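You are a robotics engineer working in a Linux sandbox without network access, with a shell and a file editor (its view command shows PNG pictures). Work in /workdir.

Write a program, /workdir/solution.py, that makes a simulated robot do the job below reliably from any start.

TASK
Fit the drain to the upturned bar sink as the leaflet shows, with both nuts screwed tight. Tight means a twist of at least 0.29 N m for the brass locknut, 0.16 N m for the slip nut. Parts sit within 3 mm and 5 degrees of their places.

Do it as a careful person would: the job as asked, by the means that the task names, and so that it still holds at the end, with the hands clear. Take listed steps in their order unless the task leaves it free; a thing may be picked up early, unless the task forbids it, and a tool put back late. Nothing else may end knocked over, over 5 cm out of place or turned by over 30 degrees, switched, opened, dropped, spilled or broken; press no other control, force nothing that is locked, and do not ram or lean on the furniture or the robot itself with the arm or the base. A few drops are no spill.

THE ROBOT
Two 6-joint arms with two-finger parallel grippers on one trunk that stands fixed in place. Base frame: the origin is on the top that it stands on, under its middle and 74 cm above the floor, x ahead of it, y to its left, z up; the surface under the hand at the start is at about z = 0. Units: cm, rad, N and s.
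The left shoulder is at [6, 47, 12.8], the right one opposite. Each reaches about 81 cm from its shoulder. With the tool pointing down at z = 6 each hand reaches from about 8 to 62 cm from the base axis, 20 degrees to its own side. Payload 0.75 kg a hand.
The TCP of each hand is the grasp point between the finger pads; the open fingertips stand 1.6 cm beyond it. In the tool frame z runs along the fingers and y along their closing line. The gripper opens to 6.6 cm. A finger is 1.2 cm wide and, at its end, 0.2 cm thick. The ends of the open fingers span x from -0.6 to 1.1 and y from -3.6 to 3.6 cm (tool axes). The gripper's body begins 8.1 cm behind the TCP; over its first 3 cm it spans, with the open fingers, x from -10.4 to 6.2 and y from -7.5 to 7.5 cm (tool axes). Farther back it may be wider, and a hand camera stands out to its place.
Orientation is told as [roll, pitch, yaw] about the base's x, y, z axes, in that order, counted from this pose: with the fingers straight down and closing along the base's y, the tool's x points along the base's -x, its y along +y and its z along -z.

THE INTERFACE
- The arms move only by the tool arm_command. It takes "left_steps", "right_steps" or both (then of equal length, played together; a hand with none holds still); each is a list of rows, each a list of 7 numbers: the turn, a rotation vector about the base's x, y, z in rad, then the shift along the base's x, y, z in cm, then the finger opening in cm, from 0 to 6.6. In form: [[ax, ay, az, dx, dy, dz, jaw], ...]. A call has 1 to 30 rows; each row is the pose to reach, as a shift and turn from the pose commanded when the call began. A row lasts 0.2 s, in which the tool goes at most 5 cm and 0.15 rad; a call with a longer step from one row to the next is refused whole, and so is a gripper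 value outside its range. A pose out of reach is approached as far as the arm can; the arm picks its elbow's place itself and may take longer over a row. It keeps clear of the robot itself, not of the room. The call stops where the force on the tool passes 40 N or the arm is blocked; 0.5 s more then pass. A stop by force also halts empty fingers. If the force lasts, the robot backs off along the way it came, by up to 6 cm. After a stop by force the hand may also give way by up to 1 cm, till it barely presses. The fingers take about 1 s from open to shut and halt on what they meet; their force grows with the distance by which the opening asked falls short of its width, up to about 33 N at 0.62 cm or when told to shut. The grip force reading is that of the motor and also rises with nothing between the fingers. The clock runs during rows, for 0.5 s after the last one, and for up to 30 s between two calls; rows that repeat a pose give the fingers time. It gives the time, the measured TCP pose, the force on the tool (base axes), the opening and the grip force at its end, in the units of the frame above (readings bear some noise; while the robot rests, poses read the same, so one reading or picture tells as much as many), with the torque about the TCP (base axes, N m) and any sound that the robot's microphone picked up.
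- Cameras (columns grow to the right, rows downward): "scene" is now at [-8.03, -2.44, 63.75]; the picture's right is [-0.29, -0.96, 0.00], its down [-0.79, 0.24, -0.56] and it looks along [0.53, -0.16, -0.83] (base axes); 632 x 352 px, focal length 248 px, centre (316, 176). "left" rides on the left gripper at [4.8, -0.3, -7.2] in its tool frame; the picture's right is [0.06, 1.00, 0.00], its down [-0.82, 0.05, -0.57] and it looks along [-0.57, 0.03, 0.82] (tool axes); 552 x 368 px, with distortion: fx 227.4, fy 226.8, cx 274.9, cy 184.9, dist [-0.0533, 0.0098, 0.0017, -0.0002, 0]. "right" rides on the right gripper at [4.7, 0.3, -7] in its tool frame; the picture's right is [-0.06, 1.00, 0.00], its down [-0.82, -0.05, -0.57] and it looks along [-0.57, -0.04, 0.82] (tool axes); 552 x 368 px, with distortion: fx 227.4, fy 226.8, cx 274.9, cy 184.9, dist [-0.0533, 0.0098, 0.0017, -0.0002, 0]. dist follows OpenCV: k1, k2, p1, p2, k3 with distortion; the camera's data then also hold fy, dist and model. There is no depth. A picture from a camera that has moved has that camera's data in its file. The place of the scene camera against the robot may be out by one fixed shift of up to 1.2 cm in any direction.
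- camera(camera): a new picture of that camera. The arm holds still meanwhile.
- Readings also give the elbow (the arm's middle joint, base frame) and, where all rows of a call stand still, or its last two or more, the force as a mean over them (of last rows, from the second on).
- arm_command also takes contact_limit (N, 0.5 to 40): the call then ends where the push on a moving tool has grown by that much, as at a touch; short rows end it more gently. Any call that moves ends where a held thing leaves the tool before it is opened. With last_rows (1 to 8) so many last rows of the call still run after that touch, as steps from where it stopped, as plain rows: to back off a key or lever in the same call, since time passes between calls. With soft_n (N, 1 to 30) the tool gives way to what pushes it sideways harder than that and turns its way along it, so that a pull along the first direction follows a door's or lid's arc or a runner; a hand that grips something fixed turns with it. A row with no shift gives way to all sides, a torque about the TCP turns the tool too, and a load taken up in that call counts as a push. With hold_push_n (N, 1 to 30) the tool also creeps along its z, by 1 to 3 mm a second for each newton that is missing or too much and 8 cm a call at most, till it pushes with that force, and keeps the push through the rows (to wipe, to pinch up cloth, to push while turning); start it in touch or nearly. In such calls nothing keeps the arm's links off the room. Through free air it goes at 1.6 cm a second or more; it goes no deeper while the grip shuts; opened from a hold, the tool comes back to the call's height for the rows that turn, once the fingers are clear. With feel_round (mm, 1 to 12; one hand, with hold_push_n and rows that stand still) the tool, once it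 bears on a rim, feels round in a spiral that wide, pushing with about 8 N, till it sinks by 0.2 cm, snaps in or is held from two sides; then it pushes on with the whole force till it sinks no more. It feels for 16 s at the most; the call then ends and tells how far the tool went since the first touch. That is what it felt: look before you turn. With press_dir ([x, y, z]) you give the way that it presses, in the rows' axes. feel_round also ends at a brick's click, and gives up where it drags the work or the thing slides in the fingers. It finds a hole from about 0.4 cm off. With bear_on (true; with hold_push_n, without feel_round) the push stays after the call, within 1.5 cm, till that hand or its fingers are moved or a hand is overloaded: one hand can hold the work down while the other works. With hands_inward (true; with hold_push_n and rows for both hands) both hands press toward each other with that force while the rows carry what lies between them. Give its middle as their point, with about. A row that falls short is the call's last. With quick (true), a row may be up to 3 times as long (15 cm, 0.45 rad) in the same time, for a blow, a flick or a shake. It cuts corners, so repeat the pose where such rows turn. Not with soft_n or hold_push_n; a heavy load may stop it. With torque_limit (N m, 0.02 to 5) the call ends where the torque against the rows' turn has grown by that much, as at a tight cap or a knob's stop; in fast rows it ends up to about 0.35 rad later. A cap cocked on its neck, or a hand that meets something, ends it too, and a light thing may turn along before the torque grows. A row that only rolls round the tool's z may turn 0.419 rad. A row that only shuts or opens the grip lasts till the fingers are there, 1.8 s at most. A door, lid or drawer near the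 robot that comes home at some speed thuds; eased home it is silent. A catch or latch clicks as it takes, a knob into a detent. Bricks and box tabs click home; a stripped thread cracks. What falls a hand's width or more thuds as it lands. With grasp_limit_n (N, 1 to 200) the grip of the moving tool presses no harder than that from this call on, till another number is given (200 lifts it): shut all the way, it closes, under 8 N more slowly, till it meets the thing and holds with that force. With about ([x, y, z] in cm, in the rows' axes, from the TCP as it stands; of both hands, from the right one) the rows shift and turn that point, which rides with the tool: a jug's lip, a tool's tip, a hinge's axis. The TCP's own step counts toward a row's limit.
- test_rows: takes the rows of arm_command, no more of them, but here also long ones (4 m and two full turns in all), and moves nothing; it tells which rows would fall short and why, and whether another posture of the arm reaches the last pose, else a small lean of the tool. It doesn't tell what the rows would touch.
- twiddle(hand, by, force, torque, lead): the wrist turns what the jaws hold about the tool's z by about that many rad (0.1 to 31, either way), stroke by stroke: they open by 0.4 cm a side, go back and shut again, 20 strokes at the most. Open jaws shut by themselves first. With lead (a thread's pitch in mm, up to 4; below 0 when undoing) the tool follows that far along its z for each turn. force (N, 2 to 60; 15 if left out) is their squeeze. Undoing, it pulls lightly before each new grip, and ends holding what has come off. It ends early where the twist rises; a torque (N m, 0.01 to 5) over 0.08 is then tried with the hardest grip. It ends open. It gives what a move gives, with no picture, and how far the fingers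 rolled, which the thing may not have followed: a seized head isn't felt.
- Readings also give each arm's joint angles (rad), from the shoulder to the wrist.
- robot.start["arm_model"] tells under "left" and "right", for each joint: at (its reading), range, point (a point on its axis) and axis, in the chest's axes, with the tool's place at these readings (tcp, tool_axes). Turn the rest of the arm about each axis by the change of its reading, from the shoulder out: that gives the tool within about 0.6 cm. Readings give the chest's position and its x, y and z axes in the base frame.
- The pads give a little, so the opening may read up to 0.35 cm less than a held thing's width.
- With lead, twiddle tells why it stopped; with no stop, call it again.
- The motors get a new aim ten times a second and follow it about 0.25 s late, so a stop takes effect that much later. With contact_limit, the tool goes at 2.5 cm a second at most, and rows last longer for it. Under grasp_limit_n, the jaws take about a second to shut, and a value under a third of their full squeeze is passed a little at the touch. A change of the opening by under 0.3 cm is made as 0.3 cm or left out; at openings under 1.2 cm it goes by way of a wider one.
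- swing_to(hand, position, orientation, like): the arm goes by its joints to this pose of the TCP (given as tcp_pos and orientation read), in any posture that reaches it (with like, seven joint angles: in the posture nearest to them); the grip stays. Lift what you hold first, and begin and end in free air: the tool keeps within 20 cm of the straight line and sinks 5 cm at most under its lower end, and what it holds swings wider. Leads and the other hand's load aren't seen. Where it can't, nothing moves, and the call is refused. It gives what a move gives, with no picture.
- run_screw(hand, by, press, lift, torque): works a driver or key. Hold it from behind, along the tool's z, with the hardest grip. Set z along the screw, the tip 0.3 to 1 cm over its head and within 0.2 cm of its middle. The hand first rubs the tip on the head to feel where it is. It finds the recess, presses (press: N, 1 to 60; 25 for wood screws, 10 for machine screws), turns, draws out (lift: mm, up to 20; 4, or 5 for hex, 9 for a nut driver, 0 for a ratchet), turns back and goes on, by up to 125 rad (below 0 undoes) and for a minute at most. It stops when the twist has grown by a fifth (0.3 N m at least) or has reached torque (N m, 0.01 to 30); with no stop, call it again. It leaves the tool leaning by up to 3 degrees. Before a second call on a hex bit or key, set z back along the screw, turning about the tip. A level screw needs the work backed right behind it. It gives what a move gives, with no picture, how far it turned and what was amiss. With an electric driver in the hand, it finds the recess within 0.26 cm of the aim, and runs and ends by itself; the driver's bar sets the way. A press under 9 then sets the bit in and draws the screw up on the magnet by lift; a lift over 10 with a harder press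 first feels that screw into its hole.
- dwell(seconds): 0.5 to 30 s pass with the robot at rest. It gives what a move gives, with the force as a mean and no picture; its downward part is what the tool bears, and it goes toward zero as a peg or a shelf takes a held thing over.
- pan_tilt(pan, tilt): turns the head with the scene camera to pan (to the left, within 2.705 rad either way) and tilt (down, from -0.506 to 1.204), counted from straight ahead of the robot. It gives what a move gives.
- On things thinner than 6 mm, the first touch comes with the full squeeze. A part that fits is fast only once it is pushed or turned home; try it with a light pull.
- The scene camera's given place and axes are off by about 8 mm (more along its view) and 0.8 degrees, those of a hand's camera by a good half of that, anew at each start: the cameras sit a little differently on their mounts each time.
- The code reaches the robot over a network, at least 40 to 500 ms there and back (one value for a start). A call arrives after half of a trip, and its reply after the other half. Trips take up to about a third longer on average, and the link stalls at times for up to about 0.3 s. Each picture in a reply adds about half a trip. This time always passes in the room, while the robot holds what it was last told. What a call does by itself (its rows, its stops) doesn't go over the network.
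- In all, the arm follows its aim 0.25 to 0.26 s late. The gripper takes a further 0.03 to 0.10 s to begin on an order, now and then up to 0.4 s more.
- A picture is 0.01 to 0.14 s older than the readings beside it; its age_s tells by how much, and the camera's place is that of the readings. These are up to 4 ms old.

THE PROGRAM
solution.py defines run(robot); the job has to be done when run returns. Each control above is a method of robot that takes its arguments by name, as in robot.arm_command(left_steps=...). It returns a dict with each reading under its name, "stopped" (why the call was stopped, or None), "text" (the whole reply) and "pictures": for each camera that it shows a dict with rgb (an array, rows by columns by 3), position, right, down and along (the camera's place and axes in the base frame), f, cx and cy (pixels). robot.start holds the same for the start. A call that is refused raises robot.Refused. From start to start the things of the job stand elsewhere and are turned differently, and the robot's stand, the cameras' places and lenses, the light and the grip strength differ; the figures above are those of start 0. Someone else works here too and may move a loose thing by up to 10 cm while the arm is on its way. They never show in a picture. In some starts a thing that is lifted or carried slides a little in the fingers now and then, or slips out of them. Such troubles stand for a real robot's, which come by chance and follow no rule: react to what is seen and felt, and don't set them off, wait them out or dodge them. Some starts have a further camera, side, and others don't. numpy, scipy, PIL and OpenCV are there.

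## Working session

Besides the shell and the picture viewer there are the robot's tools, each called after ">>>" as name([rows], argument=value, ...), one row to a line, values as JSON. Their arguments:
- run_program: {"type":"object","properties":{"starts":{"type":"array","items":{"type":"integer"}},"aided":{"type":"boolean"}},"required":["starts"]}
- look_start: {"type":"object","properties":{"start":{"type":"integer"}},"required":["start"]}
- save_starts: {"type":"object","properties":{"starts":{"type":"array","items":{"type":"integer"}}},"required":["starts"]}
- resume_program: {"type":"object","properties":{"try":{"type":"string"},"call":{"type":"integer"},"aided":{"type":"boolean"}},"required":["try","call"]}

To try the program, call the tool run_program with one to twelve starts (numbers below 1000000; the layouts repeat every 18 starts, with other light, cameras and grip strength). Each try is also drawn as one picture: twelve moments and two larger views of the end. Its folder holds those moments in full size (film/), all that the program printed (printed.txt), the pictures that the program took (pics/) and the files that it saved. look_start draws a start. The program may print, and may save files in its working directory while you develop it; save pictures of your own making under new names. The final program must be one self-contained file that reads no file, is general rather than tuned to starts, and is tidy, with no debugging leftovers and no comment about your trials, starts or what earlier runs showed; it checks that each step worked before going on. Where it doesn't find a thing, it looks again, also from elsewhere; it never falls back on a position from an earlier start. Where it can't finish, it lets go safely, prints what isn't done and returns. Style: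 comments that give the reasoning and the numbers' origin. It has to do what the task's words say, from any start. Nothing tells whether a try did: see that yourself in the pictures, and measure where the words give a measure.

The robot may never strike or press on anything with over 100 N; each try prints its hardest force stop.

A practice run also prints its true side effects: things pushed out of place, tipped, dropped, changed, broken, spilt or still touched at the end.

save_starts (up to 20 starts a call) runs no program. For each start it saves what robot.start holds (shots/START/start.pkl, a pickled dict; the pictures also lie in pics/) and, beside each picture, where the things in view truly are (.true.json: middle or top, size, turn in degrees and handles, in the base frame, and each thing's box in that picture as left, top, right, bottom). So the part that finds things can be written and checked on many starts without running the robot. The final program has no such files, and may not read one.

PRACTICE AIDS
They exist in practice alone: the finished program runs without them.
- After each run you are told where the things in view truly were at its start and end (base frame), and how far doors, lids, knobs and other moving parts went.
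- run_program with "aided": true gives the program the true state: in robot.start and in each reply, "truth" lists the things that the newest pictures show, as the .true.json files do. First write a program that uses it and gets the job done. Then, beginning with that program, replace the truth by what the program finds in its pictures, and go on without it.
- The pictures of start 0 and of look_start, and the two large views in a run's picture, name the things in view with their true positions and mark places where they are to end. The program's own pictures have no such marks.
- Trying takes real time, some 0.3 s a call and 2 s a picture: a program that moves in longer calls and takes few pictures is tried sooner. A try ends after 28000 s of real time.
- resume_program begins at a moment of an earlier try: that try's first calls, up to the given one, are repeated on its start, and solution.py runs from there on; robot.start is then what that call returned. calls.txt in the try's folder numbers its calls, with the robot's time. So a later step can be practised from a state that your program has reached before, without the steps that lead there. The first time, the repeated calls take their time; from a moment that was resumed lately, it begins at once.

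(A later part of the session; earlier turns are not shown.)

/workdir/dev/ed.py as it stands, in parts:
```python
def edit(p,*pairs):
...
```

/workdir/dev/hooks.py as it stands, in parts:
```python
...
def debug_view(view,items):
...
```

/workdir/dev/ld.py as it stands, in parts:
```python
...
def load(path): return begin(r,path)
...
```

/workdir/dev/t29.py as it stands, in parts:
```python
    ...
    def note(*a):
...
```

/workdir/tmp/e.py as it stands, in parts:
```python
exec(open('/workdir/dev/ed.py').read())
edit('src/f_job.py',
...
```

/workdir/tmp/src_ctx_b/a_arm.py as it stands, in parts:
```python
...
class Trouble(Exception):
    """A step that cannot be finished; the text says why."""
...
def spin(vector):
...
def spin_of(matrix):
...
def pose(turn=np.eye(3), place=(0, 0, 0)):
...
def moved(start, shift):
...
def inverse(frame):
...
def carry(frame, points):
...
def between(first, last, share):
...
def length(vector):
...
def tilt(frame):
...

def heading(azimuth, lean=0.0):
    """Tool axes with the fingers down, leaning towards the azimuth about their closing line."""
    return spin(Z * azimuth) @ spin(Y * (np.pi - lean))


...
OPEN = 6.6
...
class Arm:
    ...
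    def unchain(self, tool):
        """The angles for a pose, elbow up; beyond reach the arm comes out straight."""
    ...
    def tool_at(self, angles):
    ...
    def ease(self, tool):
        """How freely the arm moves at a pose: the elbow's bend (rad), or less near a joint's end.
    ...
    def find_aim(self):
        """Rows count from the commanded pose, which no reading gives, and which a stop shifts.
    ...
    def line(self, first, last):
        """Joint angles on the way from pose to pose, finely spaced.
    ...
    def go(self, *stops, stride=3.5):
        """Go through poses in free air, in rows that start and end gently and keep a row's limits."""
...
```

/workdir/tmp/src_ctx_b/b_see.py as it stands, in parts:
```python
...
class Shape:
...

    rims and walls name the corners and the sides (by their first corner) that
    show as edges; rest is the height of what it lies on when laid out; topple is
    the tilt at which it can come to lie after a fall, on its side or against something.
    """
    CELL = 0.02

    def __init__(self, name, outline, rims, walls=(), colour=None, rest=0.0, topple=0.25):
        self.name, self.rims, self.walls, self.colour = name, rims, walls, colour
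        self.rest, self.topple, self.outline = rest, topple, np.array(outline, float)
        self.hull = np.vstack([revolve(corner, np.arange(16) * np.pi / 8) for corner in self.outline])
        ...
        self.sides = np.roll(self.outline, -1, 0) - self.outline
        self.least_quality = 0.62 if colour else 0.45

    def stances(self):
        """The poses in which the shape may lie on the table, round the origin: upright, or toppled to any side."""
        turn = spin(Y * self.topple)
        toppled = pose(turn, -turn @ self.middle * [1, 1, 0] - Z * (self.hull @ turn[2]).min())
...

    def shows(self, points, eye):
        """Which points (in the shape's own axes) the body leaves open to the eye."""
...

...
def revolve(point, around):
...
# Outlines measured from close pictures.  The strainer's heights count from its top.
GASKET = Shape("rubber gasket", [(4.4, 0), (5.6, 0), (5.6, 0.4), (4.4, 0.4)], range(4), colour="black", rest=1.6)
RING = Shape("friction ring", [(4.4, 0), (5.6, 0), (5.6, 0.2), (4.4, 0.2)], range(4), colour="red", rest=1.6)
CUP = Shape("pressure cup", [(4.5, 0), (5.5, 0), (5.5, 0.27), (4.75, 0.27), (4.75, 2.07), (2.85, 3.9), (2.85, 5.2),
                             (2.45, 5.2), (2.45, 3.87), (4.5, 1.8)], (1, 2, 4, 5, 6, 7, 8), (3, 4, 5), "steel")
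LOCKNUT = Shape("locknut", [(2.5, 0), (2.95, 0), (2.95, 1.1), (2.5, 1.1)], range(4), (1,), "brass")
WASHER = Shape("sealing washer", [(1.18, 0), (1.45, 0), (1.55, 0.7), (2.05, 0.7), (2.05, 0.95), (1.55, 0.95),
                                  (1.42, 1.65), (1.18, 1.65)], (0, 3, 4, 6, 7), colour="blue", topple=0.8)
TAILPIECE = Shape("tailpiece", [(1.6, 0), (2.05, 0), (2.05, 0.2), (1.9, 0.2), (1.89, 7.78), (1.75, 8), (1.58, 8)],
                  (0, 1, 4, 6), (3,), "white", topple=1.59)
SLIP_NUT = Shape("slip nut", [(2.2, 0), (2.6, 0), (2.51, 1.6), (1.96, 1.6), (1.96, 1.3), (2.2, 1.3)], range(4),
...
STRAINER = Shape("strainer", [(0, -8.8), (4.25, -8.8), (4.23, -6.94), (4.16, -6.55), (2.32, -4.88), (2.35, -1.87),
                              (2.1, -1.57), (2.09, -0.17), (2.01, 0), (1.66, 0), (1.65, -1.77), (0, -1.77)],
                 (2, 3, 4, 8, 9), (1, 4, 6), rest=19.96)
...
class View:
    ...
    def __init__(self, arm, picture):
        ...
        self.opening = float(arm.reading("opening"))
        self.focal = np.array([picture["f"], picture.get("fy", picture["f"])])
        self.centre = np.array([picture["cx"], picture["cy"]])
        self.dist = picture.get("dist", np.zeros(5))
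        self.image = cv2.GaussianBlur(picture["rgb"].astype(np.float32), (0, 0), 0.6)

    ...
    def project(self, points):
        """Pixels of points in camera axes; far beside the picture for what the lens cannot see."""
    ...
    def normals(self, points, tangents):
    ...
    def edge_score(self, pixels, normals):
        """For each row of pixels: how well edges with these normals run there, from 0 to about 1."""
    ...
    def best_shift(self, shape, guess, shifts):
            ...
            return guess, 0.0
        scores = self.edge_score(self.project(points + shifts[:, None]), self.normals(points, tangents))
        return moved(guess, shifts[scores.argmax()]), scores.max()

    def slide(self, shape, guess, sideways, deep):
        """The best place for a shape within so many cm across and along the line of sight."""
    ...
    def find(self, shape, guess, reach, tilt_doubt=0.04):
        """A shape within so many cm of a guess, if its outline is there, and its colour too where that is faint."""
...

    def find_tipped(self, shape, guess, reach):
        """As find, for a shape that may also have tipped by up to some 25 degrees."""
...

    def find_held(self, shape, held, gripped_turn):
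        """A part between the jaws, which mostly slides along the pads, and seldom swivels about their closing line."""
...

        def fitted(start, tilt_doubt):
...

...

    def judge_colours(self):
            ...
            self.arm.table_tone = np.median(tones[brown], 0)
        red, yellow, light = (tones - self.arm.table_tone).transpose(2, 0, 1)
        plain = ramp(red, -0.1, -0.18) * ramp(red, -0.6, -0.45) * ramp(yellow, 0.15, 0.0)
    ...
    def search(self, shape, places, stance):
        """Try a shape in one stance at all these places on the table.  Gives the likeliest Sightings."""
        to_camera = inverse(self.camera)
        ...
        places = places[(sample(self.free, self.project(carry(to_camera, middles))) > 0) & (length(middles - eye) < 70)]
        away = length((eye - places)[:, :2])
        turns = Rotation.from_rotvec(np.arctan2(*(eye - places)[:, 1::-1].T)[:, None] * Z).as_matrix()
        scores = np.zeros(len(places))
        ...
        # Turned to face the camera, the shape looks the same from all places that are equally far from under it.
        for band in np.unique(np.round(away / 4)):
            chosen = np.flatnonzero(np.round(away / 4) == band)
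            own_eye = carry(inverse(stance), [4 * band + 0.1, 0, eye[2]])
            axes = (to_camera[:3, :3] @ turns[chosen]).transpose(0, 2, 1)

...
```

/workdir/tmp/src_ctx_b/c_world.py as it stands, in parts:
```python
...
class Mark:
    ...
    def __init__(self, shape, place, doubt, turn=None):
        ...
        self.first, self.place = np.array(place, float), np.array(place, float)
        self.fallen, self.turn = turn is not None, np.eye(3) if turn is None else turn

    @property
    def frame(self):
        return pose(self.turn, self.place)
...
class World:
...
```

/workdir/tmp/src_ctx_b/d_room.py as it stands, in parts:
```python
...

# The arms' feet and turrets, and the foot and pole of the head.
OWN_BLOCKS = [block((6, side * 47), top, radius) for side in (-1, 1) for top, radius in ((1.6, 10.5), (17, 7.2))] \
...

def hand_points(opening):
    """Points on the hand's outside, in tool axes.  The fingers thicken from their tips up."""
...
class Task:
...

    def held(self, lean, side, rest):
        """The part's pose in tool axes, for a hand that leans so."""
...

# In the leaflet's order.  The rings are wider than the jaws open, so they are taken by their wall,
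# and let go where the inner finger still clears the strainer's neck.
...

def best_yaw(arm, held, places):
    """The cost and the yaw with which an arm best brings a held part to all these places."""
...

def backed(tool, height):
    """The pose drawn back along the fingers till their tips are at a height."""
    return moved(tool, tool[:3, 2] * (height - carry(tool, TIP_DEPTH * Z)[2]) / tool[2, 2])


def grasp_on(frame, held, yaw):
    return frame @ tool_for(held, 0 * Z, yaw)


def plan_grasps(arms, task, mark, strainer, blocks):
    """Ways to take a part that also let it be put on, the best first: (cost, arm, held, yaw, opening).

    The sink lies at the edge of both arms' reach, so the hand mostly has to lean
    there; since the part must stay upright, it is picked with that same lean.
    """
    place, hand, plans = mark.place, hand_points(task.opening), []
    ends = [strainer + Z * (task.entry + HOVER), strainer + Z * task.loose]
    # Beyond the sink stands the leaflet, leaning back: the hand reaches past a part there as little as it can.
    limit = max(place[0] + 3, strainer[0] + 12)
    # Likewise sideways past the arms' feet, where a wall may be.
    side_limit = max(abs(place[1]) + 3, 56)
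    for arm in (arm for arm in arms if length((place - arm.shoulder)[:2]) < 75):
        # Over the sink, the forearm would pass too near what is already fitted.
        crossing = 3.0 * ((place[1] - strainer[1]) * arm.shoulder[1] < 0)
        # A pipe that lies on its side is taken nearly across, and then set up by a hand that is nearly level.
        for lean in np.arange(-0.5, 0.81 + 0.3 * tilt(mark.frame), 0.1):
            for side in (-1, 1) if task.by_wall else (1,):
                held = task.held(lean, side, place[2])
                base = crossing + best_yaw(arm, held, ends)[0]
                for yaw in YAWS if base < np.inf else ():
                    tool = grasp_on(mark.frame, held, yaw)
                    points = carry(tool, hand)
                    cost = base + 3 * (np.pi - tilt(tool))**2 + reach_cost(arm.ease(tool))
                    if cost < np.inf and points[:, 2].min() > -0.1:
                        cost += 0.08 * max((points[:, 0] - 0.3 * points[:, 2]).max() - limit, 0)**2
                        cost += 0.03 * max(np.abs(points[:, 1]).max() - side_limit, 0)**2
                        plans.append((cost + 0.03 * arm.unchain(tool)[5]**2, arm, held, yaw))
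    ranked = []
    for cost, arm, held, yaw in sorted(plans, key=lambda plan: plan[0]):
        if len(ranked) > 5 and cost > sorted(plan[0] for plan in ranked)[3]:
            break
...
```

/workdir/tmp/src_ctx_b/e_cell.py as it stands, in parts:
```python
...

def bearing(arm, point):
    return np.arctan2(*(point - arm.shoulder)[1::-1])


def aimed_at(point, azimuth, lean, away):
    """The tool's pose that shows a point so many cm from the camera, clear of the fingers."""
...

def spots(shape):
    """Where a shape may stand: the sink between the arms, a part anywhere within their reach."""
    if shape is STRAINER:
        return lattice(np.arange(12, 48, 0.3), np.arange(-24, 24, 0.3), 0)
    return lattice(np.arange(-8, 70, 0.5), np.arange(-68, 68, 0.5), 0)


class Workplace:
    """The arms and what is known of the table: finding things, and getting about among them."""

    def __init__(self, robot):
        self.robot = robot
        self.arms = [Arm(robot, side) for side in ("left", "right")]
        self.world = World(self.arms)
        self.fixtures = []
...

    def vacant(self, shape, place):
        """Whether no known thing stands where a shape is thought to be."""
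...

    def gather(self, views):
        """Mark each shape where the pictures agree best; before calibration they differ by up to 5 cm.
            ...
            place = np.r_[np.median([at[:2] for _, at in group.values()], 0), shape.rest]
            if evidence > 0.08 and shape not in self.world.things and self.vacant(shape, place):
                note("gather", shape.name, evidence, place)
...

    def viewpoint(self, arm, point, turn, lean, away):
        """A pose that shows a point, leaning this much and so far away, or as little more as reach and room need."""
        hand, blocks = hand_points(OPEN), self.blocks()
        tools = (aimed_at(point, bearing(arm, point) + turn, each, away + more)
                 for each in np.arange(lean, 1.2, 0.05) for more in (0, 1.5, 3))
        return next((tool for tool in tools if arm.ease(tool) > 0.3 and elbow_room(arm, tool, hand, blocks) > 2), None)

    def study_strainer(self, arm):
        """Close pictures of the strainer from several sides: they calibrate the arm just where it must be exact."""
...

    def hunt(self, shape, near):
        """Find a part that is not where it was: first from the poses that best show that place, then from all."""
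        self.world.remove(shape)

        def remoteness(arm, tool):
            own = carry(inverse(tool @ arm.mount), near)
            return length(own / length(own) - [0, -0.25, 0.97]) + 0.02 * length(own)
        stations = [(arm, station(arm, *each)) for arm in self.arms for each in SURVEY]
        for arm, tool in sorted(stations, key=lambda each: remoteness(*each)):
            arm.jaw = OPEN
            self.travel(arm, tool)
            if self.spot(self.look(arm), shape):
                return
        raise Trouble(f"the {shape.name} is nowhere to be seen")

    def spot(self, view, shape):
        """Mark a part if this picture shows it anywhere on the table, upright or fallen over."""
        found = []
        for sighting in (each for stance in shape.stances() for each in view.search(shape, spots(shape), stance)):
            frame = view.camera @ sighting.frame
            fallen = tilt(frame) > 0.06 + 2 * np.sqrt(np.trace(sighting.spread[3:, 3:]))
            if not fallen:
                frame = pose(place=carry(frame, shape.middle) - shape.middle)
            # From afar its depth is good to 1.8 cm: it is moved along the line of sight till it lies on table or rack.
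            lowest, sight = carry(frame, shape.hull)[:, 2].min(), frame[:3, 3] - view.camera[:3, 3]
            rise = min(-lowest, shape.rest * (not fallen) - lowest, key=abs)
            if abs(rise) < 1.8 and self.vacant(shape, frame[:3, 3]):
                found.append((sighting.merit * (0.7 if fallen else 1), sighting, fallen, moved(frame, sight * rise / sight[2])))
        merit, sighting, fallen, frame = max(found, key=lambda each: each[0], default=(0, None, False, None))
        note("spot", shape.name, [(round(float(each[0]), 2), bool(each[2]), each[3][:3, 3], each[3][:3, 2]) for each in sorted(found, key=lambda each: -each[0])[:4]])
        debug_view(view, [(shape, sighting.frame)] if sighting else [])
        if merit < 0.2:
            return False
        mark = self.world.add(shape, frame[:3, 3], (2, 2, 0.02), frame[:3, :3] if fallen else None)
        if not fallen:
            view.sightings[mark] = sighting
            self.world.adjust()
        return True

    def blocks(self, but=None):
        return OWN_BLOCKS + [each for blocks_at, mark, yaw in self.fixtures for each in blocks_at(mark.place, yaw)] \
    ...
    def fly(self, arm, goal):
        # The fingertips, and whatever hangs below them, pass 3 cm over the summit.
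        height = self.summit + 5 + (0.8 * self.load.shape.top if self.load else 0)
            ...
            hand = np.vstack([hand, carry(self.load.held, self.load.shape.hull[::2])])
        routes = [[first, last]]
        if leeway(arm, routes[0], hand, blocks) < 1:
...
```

```bash
cd /workdir; cat > /tmp/p1.py <<'E'
exec(open('/workdir/dev/ed.py').read())
edit('src/a_arm.py',
('''def heading(azimuth, lean=0.0):
    """Tool axes with the fingers down, leaning towards the azimuth about their closing line."""
    return spin(Z * azimuth) @ spin(Y * (np.pi - lean))
''','''def tipped(azimuth, angle):
    return spin(Z * azimuth) @ spin(Y * angle)


def heading(azimuth, lean=0.0):
    """Tool axes with the fingers down, leaning towards the azimuth about their closing line."""
    return tipped(azimuth, np.pi - lean)
'''))
edit('src/b_see.py',
('''    show as edges; rest is the height of what it lies on when laid out; topple is
    the tilt at which it can come to lie after a fall, on its side or against something.
''','''    show as edges; rest is the height of what it lies on when laid out; stands are
    the tilts at which it can lie on the bare table, as far as they look different.
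'''),
('rest=0.0, topple=0.25):','rest=0.0, stands=(0,)):'),
('self.rest, self.topple, self.outline = rest, topple, np.array(outline, float)',
 'self.rest, self.stands, self.outline = rest, stands, np.array(outline, float)'),
('''        self.least_quality = 0.62 if colour else 0.45
''','''        self.least_quality = 0.62 if colour else 0.45
        self.two_ended = np.pi in stands
        # From this far the camera has all of it between the fingers.
        self.close_up = 22 if self.radius > 5 else 15
'''),
(('    def stances(self):','    def shows('),'''    def stances(self, azimuths):
        """The poses in which the shape can lie on the table, with its middle over the origin."""
        turns = [tipped(azimuth, angle) for angle in self.stands for azimuth in (azimuths if angle % np.pi else [0])]
        return [pose(turn, -turn @ self.middle * [1, 1, 0] - Z * (self.hull @ turn[2]).min()) for turn in turns]

    def reverse(self, frame):
        """The pose that fills the same room, end for end."""
        return frame @ pose(spin(Y * np.pi), Z * self.top)

'''),
('''(1, 2, 4, 5, 6, 7, 8), (3, 4, 5), "steel")''','''(1, 2, 4, 5, 6, 7, 8), (3, 4, 5), "steel",
            stands=(0, 2.13, np.pi))'''),
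('range(4), (1,), "brass")','range(4), (1,), "brass", stands=(0, 1.57))'),
('colour="blue", topple=0.8)','colour="blue", stands=(0, 0.8))'),
('"white", topple=1.59)','"white", stands=(0, 1.59, np.pi))'),
('''range(4),
                 colour="white")''','''range(4),
                 (1,), "white", stands=(0, 1.57, np.pi))'''),
('''        scores = self.edge_score(self.project(points + shifts[:, None]), self.normals(points, tangents))
''','''        normals = self.normals(points, tangents)
        scores = np.concatenate([self.edge_score(self.project((points + some[:, None]).astype(np.float32)), normals)
                                 for some in np.array_split(shifts, 1 + len(shifts) // 400)])
'''),
('''        self.focal = np.array([picture["f"], picture.get("fy", picture["f"])])
        self.centre = np.array([picture["cx"], picture["cy"]])
        self.dist = picture.get("dist", np.zeros(5))
''','''        self.focal = np.array([picture["f"], picture.get("fy", picture["f"])], np.float32)
        self.centre = np.array([picture["cx"], picture["cy"]], np.float32)
        self.dist = np.array(picture.get("dist", np.zeros(5)), np.float32)
'''),
(('    def find_tipped(','    def find_held('),'''    def find_tipped(self, shape, guess, reach, most=0.3):
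        """As find, for a shape that may also have tipped by up to so many rad."""
        found = [self.find(shape, guess, reach, 0.12)]
        if not found[0] or found[0].quality < 0.8:
            tips = np.vstack([revolve((size, 0), np.arange(count) * 2 * np.pi / count)
                              for size, count in ((0.13, 6), (0.3, 10), (0.5, 14), (0.7, 18)) if size <= most])
            slid = [self.slide(shape, nudged(guess, shape, np.r_[0, 0, 0, tip[:2]]), reach, reach) for tip in tips]
            found += [self.find(shape, each, 0, 0.12) for each, _ in sorted(slid, key=lambda each: -each[1])[:4]]
        return max(filter(None, found), key=lambda sighting: sighting.quality, default=None)

'''),
('red, yellow, light = (tones - self.arm.table_tone).transpose(2, 0, 1)','red, yellow, light = (tones - np.float32(self.arm.table_tone)).transpose(2, 0, 1)'),
('''"""Try a shape in one stance at all these places on the table.  Gives the likeliest Sightings."""''','''"""Try a shape in one stance at all these places.  Gives the likeliest Sightings."""'''),
('''        away = length((eye - places)[:, :2])
''','''        bands = 4 * np.round(np.c_[length((eye - places)[:, :2]), eye[2] - places[:, 2]] / 4)
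'''),
('''        for band in np.unique(np.round(away / 4)):
            chosen = np.flatnonzero(np.round(away / 4) == band)
            own_eye = carry(inverse(stance), [4 * band + 0.1, 0, eye[2]])
''','''        for away, below in np.unique(bands, axis=0):
            chosen = np.flatnonzero((bands == (away, below)).all(1))
            own_eye = carry(inverse(stance), [away + 0.1, 0, below])
'''),
)
edit('src/c_world.py',
('''        self.fallen, self.turn = turn is not None, np.eye(3) if turn is None else turn
''','''        self.fallen = turn is not None
        # However it has rolled, its y axis is taken to be level.
        self.turn = tipped(np.arctan2(turn[1, 2], turn[0, 2]), tilt(turn)) if self.fallen else np.eye(3)
'''))
edit('src/d_room.py',
('''# The arms' feet and turrets''','''def wall_blocks(strainer, point, radius):
    """The bench ends 41 cm behind the sink and 67 cm to each side, maybe at a wall; never nearer than a part's far side."""
    back, side = np.maximum((41, 67), np.abs(point - strainer)[:2] + radius + 0.5) + 100
    return [block(strainer + shift, 200, 0, (100, 100)) for shift in (X * back, Y * side, -Y * side)]


# The arms' feet and turrets'''),
(('    def held(self, lean, side, rest):','# In the leaflet'),'''    def held(self, lean, side):
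        """The part's pose in tool axes, for a hand that leans so from the part's axis."""
        turn = heading(0, lean)
        tool = pose(turn, self.pinch * [1, side, 1] - turn @ [PINCH_X, 0, TIP_DEPTH - self.sunk])
        return inverse(moved(tool, Z * max(self.floor - carry(tool, TIP_CORNERS)[:, 2].min(), 0)))


'''),
(('def best_yaw(',None),'''def backed(tool, height):
    """The pose drawn back along the fingers till their tips are at a height."""
    return moved(tool, tool[:3, 2] * (height - carry(tool, TIP_DEPTH * Z)[2]) / tool[2, 2])


def grasp_on(frame, held, yaw):
    return frame @ tool_for(held, 0 * Z, yaw)


def shortfall(tool, hand):
    """By how much a hand is too low for the table; a tilt that is 2 degrees out counts more farther from the tips."""
    return max((0.03 * (1 + TIP_DEPTH - hand[:, 2]) - carry(tool, hand)[:, 2]).max(), 0)


class Planner:
    """Chooses how a part is taken, and how the hand that has it goes on."""

    def __init__(self, task, strainer, blocks):
        self.task, self.strainer, self.blocks = task, strainer, blocks
        self.hand = hand_points(task.opening)

    def delivery(self, arm, held):
        """The cost and the yaw with which an arm best brings the held part to its place."""
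        lean, outward = np.pi - tilt(held), bearing(arm, self.strainer)

        def cost(yaw):
            hover, loose = (tool_for(held, self.strainer + Z * height, outward + yaw)
                            for height in (self.task.entry + HOVER, self.task.loose))
            if lean > 1.38 or distance(carry(loose, BODY), self.blocks).min() < 0.3:
                return np.inf
            # A hand that is nearly level sees the strainer badly.
            return reach_cost(min(arm.ease(hover), arm.ease(loose))) + 0.1 * yaw**2 + 20 * max(lean - 1.15, 0)**2
        return min((cost(yaw), outward + yaw) for yaw in YAWS[::2])

    def awkwardness(self, arm, tool):
        """The cost of a pose near the table, with the part in the fingers or between them."""
        if shortfall(tool, self.hand) > 0.15 or arm.ease(tool) < 0.2:
            return np.inf
        room = elbow_room(arm, tool, self.hand, self.blocks)
        return reach_cost(arm.ease(tool)) + (np.pi - tilt(tool))**2 + 4 * max(1 - room / 4, 0)**2 if room > 1 else np.inf

    def stopover(self, arm, held):
        """The cost and the tool's pose with which the held part is best left on the table for a fresh grasp.

        The hand can turn a part by about a right angle there, so a nut that is upside down is stood on its edge.
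        """
        places = lattice(np.arange(12, self.strainer[0] + 8, 2), np.arange(16, 46, 2) * np.sign(arm.shoulder[1]), 0)
        merits = np.minimum(distance(places, self.blocks), 12) - 0.5 * np.abs(length((places - arm.shoulder)[:, :2]) - 32)
        choices = []
        for stance in self.task.shape.stances(YAWS[::3]):
            frame = moved(stance, places[merits.argmax()])
            for yaw in (0, np.pi) if tilt(stance) % np.pi else YAWS[::3]:
                tool = grasp_on(frame, held, yaw)
                # A ring that hangs above the fingertips is let fall the last few millimetres.
                tool = moved(tool, Z * (0.05 if tilt(stance) else min(shortfall(tool, self.hand) + 0.05, 1)))
                cost = 2 * tilt(stance) + self.awkwardness(arm, tool)
                if cost < np.inf and 1 < tilt(stance) < 2:
                    cost += min(self.awkwardness(arm, grasp_on(frame, self.task.held(1.1, 1), 0)), 3)
                choices.append((cost, tool))
        return min(choices, key=lambda choice: choice[0])

    def grasps(self, arm, mark, sequel):
        """All grasps on a part that clear the table, as (cost, arm, tool, yaw); the sequel's cost is part of theirs.

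        The sink lies at the edge of both arms' reach, so the hand mostly has to lean
        there; since the part must stay upright, it is picked with that same lean.
        """
        # Over the sink, the forearm would pass too near what is already fitted.
        crossing = 3.0 * ((mark.place[1] - self.strainer[1]) * arm.shoulder[1] < 0)
        # Beyond the sink stands the leaflet, leaning back: the hand reaches past a part there as little as it can.
        limit = max(mark.place[0] + 3, self.strainer[0] + 12)
        for lean, side in lattice(np.arange(-31, 32) / 10, (-1, 1) if self.task.by_wall else 1):
            if abs(abs(lean) - tilt(mark.frame)) > 1.25:
                continue
            held, onward = self.task.held(lean, side), None
            for yaw in YAWS:
                tool = grasp_on(mark.frame, held, yaw)
                # The pads reach this far down a part's side; a grasp that is raised by more would miss it.
                lift = shortfall(tool, self.hand)
                if lift > 0.8 or tilt(tool) < np.pi - 1.25 or arm.ease(tool) < 0.17:
                    continue
                onward = sequel(arm, held)[0] if onward is None else onward
                if onward == np.inf:
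                    break
                points = carry(tool, self.hand)
                cost = 3 * (np.pi - tilt(tool))**2 + reach_cost(arm.ease(tool)) + 0.03 * arm.unchain(tool)[5]**2 + 3 * lift
                cost += 0.08 * max((points[:, 0] - 0.3 * points[:, 2]).max() - limit, 0)**2
                yield crossing + onward + cost, arm, moved(tool, Z * lift), yaw

    def crowding(self, arm, mark, grasp, opening):
        """The cost of the things that stand round a grasp and round the way to it."""
        # The hand is steered to a millimetre at the part, but only to a centimetre on its way.
        closest = elbow_room(arm, grasp, hand_points(opening), self.blocks)
        if closest < 0.15:
            return np.inf
        look = backed(grasp, mark.top + STAND_OFF)
        high = raised(arm, look, self.strainer[2] + 8)
        tools = [between(look, high, share) for share in (0, 0.3, 0.6, 1)]
        room = np.array([elbow_room(arm, tool, self.hand, self.blocks) for tool in tools])
        if room.min() < 1 or min(map(arm.ease, tools)) < 0.15:
            return np.inf
        return 4 * (np.maximum(1 - np.r_[closest / 3, room / 4], 0)**2).sum() + 8 * max(0.7 - closest, 0)

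    def best_grasp(self, arms, mark, sequel, failed):
        """The best way to take a part: (cost, arm, held, yaw, opening).  One that is like a failed one costs more."""
        best, task = (np.inf, None, None, None, None), self.task
        grasps = [each for arm in arms if length((mark.place - arm.shoulder)[:2]) < 80 for each in self.grasps(arm, mark, sequel)]
        for cost, arm, grasp, yaw in sorted(grasps, key=lambda each: each[0]):
            cost += sum(length(spin_of(turn @ grasp[:3, :3].T)) < 0.5 for turn in failed)
            # In a tight corner the jaws open less, and on top of a fixture the fingertips stop short.
            for opening, lift in ((task.opening, 0), (min(task.width + 0.8, OPEN), 0), (task.opening, 0.3)):
                total, tool = cost + task.opening - opening + 3 * lift, moved(grasp, Z * lift)
                total += self.crowding(arm, mark, tool, opening) if total < best[0] else 0
                if total < best[0]:
                    best = (total, arm, inverse(tool) @ mark.frame @ pose(spin(Z * yaw)), yaw, opening)
        return best
'''),
('''def hand_points(opening):''','''def bearing(arm, point):
    return np.arctan2(*(point - arm.shoulder)[1::-1])


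def hand_points(opening):'''))
edit('src/e_cell.py',
('''def bearing(arm, point):
    return np.arctan2(*(point - arm.shoulder)[1::-1])


''',''),
(('def spots(shape):','class Workplace'),'''def spots(shape):
    """Where a shape may stand: the sink between the arms, a part anywhere within their reach."""
    if shape is STRAINER:
        return lattice(np.arange(12, 48, 0.3), np.arange(-24, 24, 0.3), 0)
    return lattice(np.arange(-8, 72, 0.5), np.arange(-72, 76, 0.5), 0)


def alike(shape, place, marks):
    """Whether a pale thing is known to stand where another pale one is thought to be: they are easily confused."""
    return any(length((place - mark.place)[:2]) < 0.75 * (shape.radius + mark.shape.radius) for mark in marks
               if not {shape.colour, mark.shape.colour} & {"red", "blue", "black"})


'''),
(('    def vacant(self','    def gather('),''),
('shape not in self.world.things and self.vacant(shape, place):','shape not in self.world.things and not alike(shape, place, self.world.things.values()):'),
(('    def viewpoint(','    def study_strainer'),'''    def viewpoint(self, arm, point, turn, lean, away):
        """A pose that shows a point, leaning this much and so far away, or as little more as reach and room need."""
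        hand, blocks = hand_points(OPEN), self.blocks() + wall_blocks(self.strainer, point, 2)
        tools = (aimed_at(point, bearing(arm, point) + turn, each, away + more)
                 for each in np.arange(lean, 1.2, 0.05) for more in (0, 1.5, 3))
        return next((tool for tool in tools if arm.ease(tool) > 0.3 and elbow_room(arm, tool, hand, blocks) > 2), None)

'''),
(('    def hunt(self','    @property\n    def summit'),'''    def hunt(self, shape, near):
        """Find a part that is not where it was: first from the poses that best show that place, then from all."""
        self.world.remove(shape)

        def remoteness(arm, tool):
            own = carry(inverse(tool @ arm.mount), near)
            return length(own / length(own) - [0, -0.25, 0.97]) + 0.02 * length(own)
        stations, tried = [(arm, station(arm, *each)) for arm in self.arms for each in SURVEY], []
        for arm, tool in sorted(stations, key=lambda each: remoteness(*each)):
            arm.jaw = OPEN
            self.travel(arm, tool)
            if self.follow_up(self.look(arm), shape, tried):
                return
        raise Trouble(f"the {shape.name} is nowhere to be seen")

    def follow_up(self, view, shape, tried):
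        """Inspect the place where a picture most likely shows a part, twice at the most.  Tells whether it is there."""
        for merit, frame in self.spot(view, shape, self.perches(shape)):
            point = carry(frame, shape.middle)
            goes = sum(length((point - each)[:2]) < 4 for each in tried)
            if merit > 0.12 and goes < 2:
                tried.append(point)
                return self.inspect(shape, frame, 0.8 * goes)
        return False

    def perches(self, shape):
        """Where a part may have come to lie, each place at the height of the table or of the fixture there."""
        places = spots(shape)
        tops = [each[2] * (distance(places, [each]) < 0) for each in self.fixture_blocks]
        return places + Z * np.max(tops, 0)[:, None]

    def credible(self, view, sighting, slack):
        """Whether a sighted part rests on the table or on something else within so many cm, and is no other thing."""
        shape, frame = sighting.shape, view.camera @ sighting.frame
        hull = carry(frame, shape.hull)
        tops = [each[2] for each in self.blocks() if distance(hull * [1, 1, 0], [each]).min() < 0]
        return -slack < hull[:, 2].min() < max(tops, default=0) + slack \\
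            and not alike(shape, carry(frame, shape.middle), view.sightings)

    def spot(self, view, shape, places):
        """The poses in which a picture may show a part, with their merits, the likeliest first."""
        found = [each for stance in shape.stances(np.arange(16) * np.pi / 8) for each in view.search(shape, places, stance)]
        # From afar, a part's depth is good to 1.8 cm.
        found = sorted(((each.merit, view.camera @ each.frame) for each in found if self.credible(view, each, 1.8)),
                       key=lambda each: -each[0])
        note("spot", shape.name, [(round(float(m), 2), carry(f, shape.middle).round(1), round(float(tilt(f)), 2)) for m, f in found[:4]])
        debug_view(view, [(shape, inverse(view.camera) @ f) for m, f in found[:1]])
        return found

    def inspect(self, shape, guess, first_turn):
        """Look at a likely place from close by.  Tells whether the part is there."""
        point = carry(guess, shape.middle)
        for arm in sorted(self.arms, key=lambda arm: length(arm.shoulder - point)):
            for turn in (first_turn, -0.8, 0, 1.6, -1.6, 3):
                # Till it is known better, it is in the way as it seems to lie.
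                self.world.add(shape, guess[:3, 3], (2, 2, 2), guess[:3, :3])
                tool = self.viewpoint(arm, point, turn, 0.15, shape.close_up)
                if tool is not None:
                    arm.jaw = OPEN
                    self.travel(arm, tool)
                self.world.remove(shape)
                if tool is not None:
                    return self.identify(self.look(arm), shape, point)
        return False

    def identify(self, view, shape, point):
        """Mark a part just as a close picture shows it near a point: upright, propped up, on its side or upside down."""
        places = self.perches(shape)
        seeds = [frame for _, frame in self.spot(view, shape, places[length((places - point)[:, :2]) < 4])[:3]]
        seeds += [shape.reverse(seed) for seed in seeds[:2] if shape.two_ended]
        found = [view.find_tipped(shape, inverse(view.camera) @ seed, 1.0, 0.7) for seed in seeds]
        note("identify", [each and (round(float(each.quality), 2), round(float(tilt(view.camera @ each.frame)), 2), carry(view.camera @ each.frame, shape.middle).round(1), self.credible(view, each, 0.6)) for each in found])
        best = max((each for each in found if each and self.credible(view, each, 0.6)),
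                   key=lambda each: each.quality, default=None)
        debug_view(view, [(shape, best.frame)] if best else [])
        if best is None:
            return False
        frame = view.camera @ best.frame
        self.mark(shape, shape.reverse(frame) if frame[2, 2] < 0 and not shape.two_ended else frame)
        self.world.sight_all(view)
        self.world.adjust()
        return True

    def mark(self, shape, frame):
        """Note a part's pose, as upright and as on the table where it is so within a close picture's errors."""
        if tilt(frame) > 0.055:
            self.world.add(shape, frame[:3, 3], (1, 1, 1), frame[:3, :3])
        elif frame[2, 3] > 0.35:
            self.world.add(shape, frame[:3, 3], (1, 1, 0.3))
        else:
            self.world.add(shape, frame[:3, 3] * [1, 1, 0], (1, 1, 0.02))

    @property
    def fixture_blocks(self):
        return [each for blocks_at, mark, yaw in self.fixtures for each in blocks_at(mark.place, yaw)]

    def blocks(self, but=None):
        """All obstacles; but for one mark, and for whatever is threaded on one axis with it."""
        return OWN_BLOCKS + self.fixture_blocks + [mark.drum for mark in self.world.things.values()
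                                                   if but is None or length((mark.place - but.place)[:2]) > 1]

'''),
(('        # The fingertips, and whatever hangs below them','        routes = [[first, last]]'),'''        hand, blocks = hand_points(arm.jaw), self.blocks() + wall_blocks(self.strainer, goal[:3, 3], 8)
        if self.load:
            hand = np.vstack([hand, carry(self.load.held, self.load.shape.hull[::2])])
        # The hand, and whatever hangs below it, passes a good 3 cm over the summit.
        height = self.summit + 3.4 - min((hand @ tool[2, :3]).min() for tool in (arm.tool, goal))
        if not arm.sure and arm.go(raised(arm, arm.tool_at(arm.aimed), height + 2)):
            arm.find_aim()
        first, last = raised(arm, arm.tool_at(arm.aimed), height), raised(arm, goal, height)
'''))
E
python3 /tmp/p1.py; grep -n "strainer" src/e_cell.py | head -30
```

```text
48:    def strainer(self):
100:            raise Trouble("the sink's strainer is not to be seen")
121:                # The strainer has no colour to go by, and scores about a third as high.
144:        hand, blocks = hand_points(OPEN), self.blocks() + wall_blocks(self.strainer, point, 2)
149:    def study_strainer(self, arm):
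150:        """Close pictures of the strainer from several sides: they calibrate the arm just where it must be exact."""
153:            tool = self.viewpoint(arm, self.strainer, turn, lean, away)
159:            raise Trouble(f"the {arm.side} hand cannot make out the strainer")
279:        hand, blocks = hand_points(arm.jaw), self.blocks() + wall_blocks(self.strainer, goal[:3, 3], 8)
```

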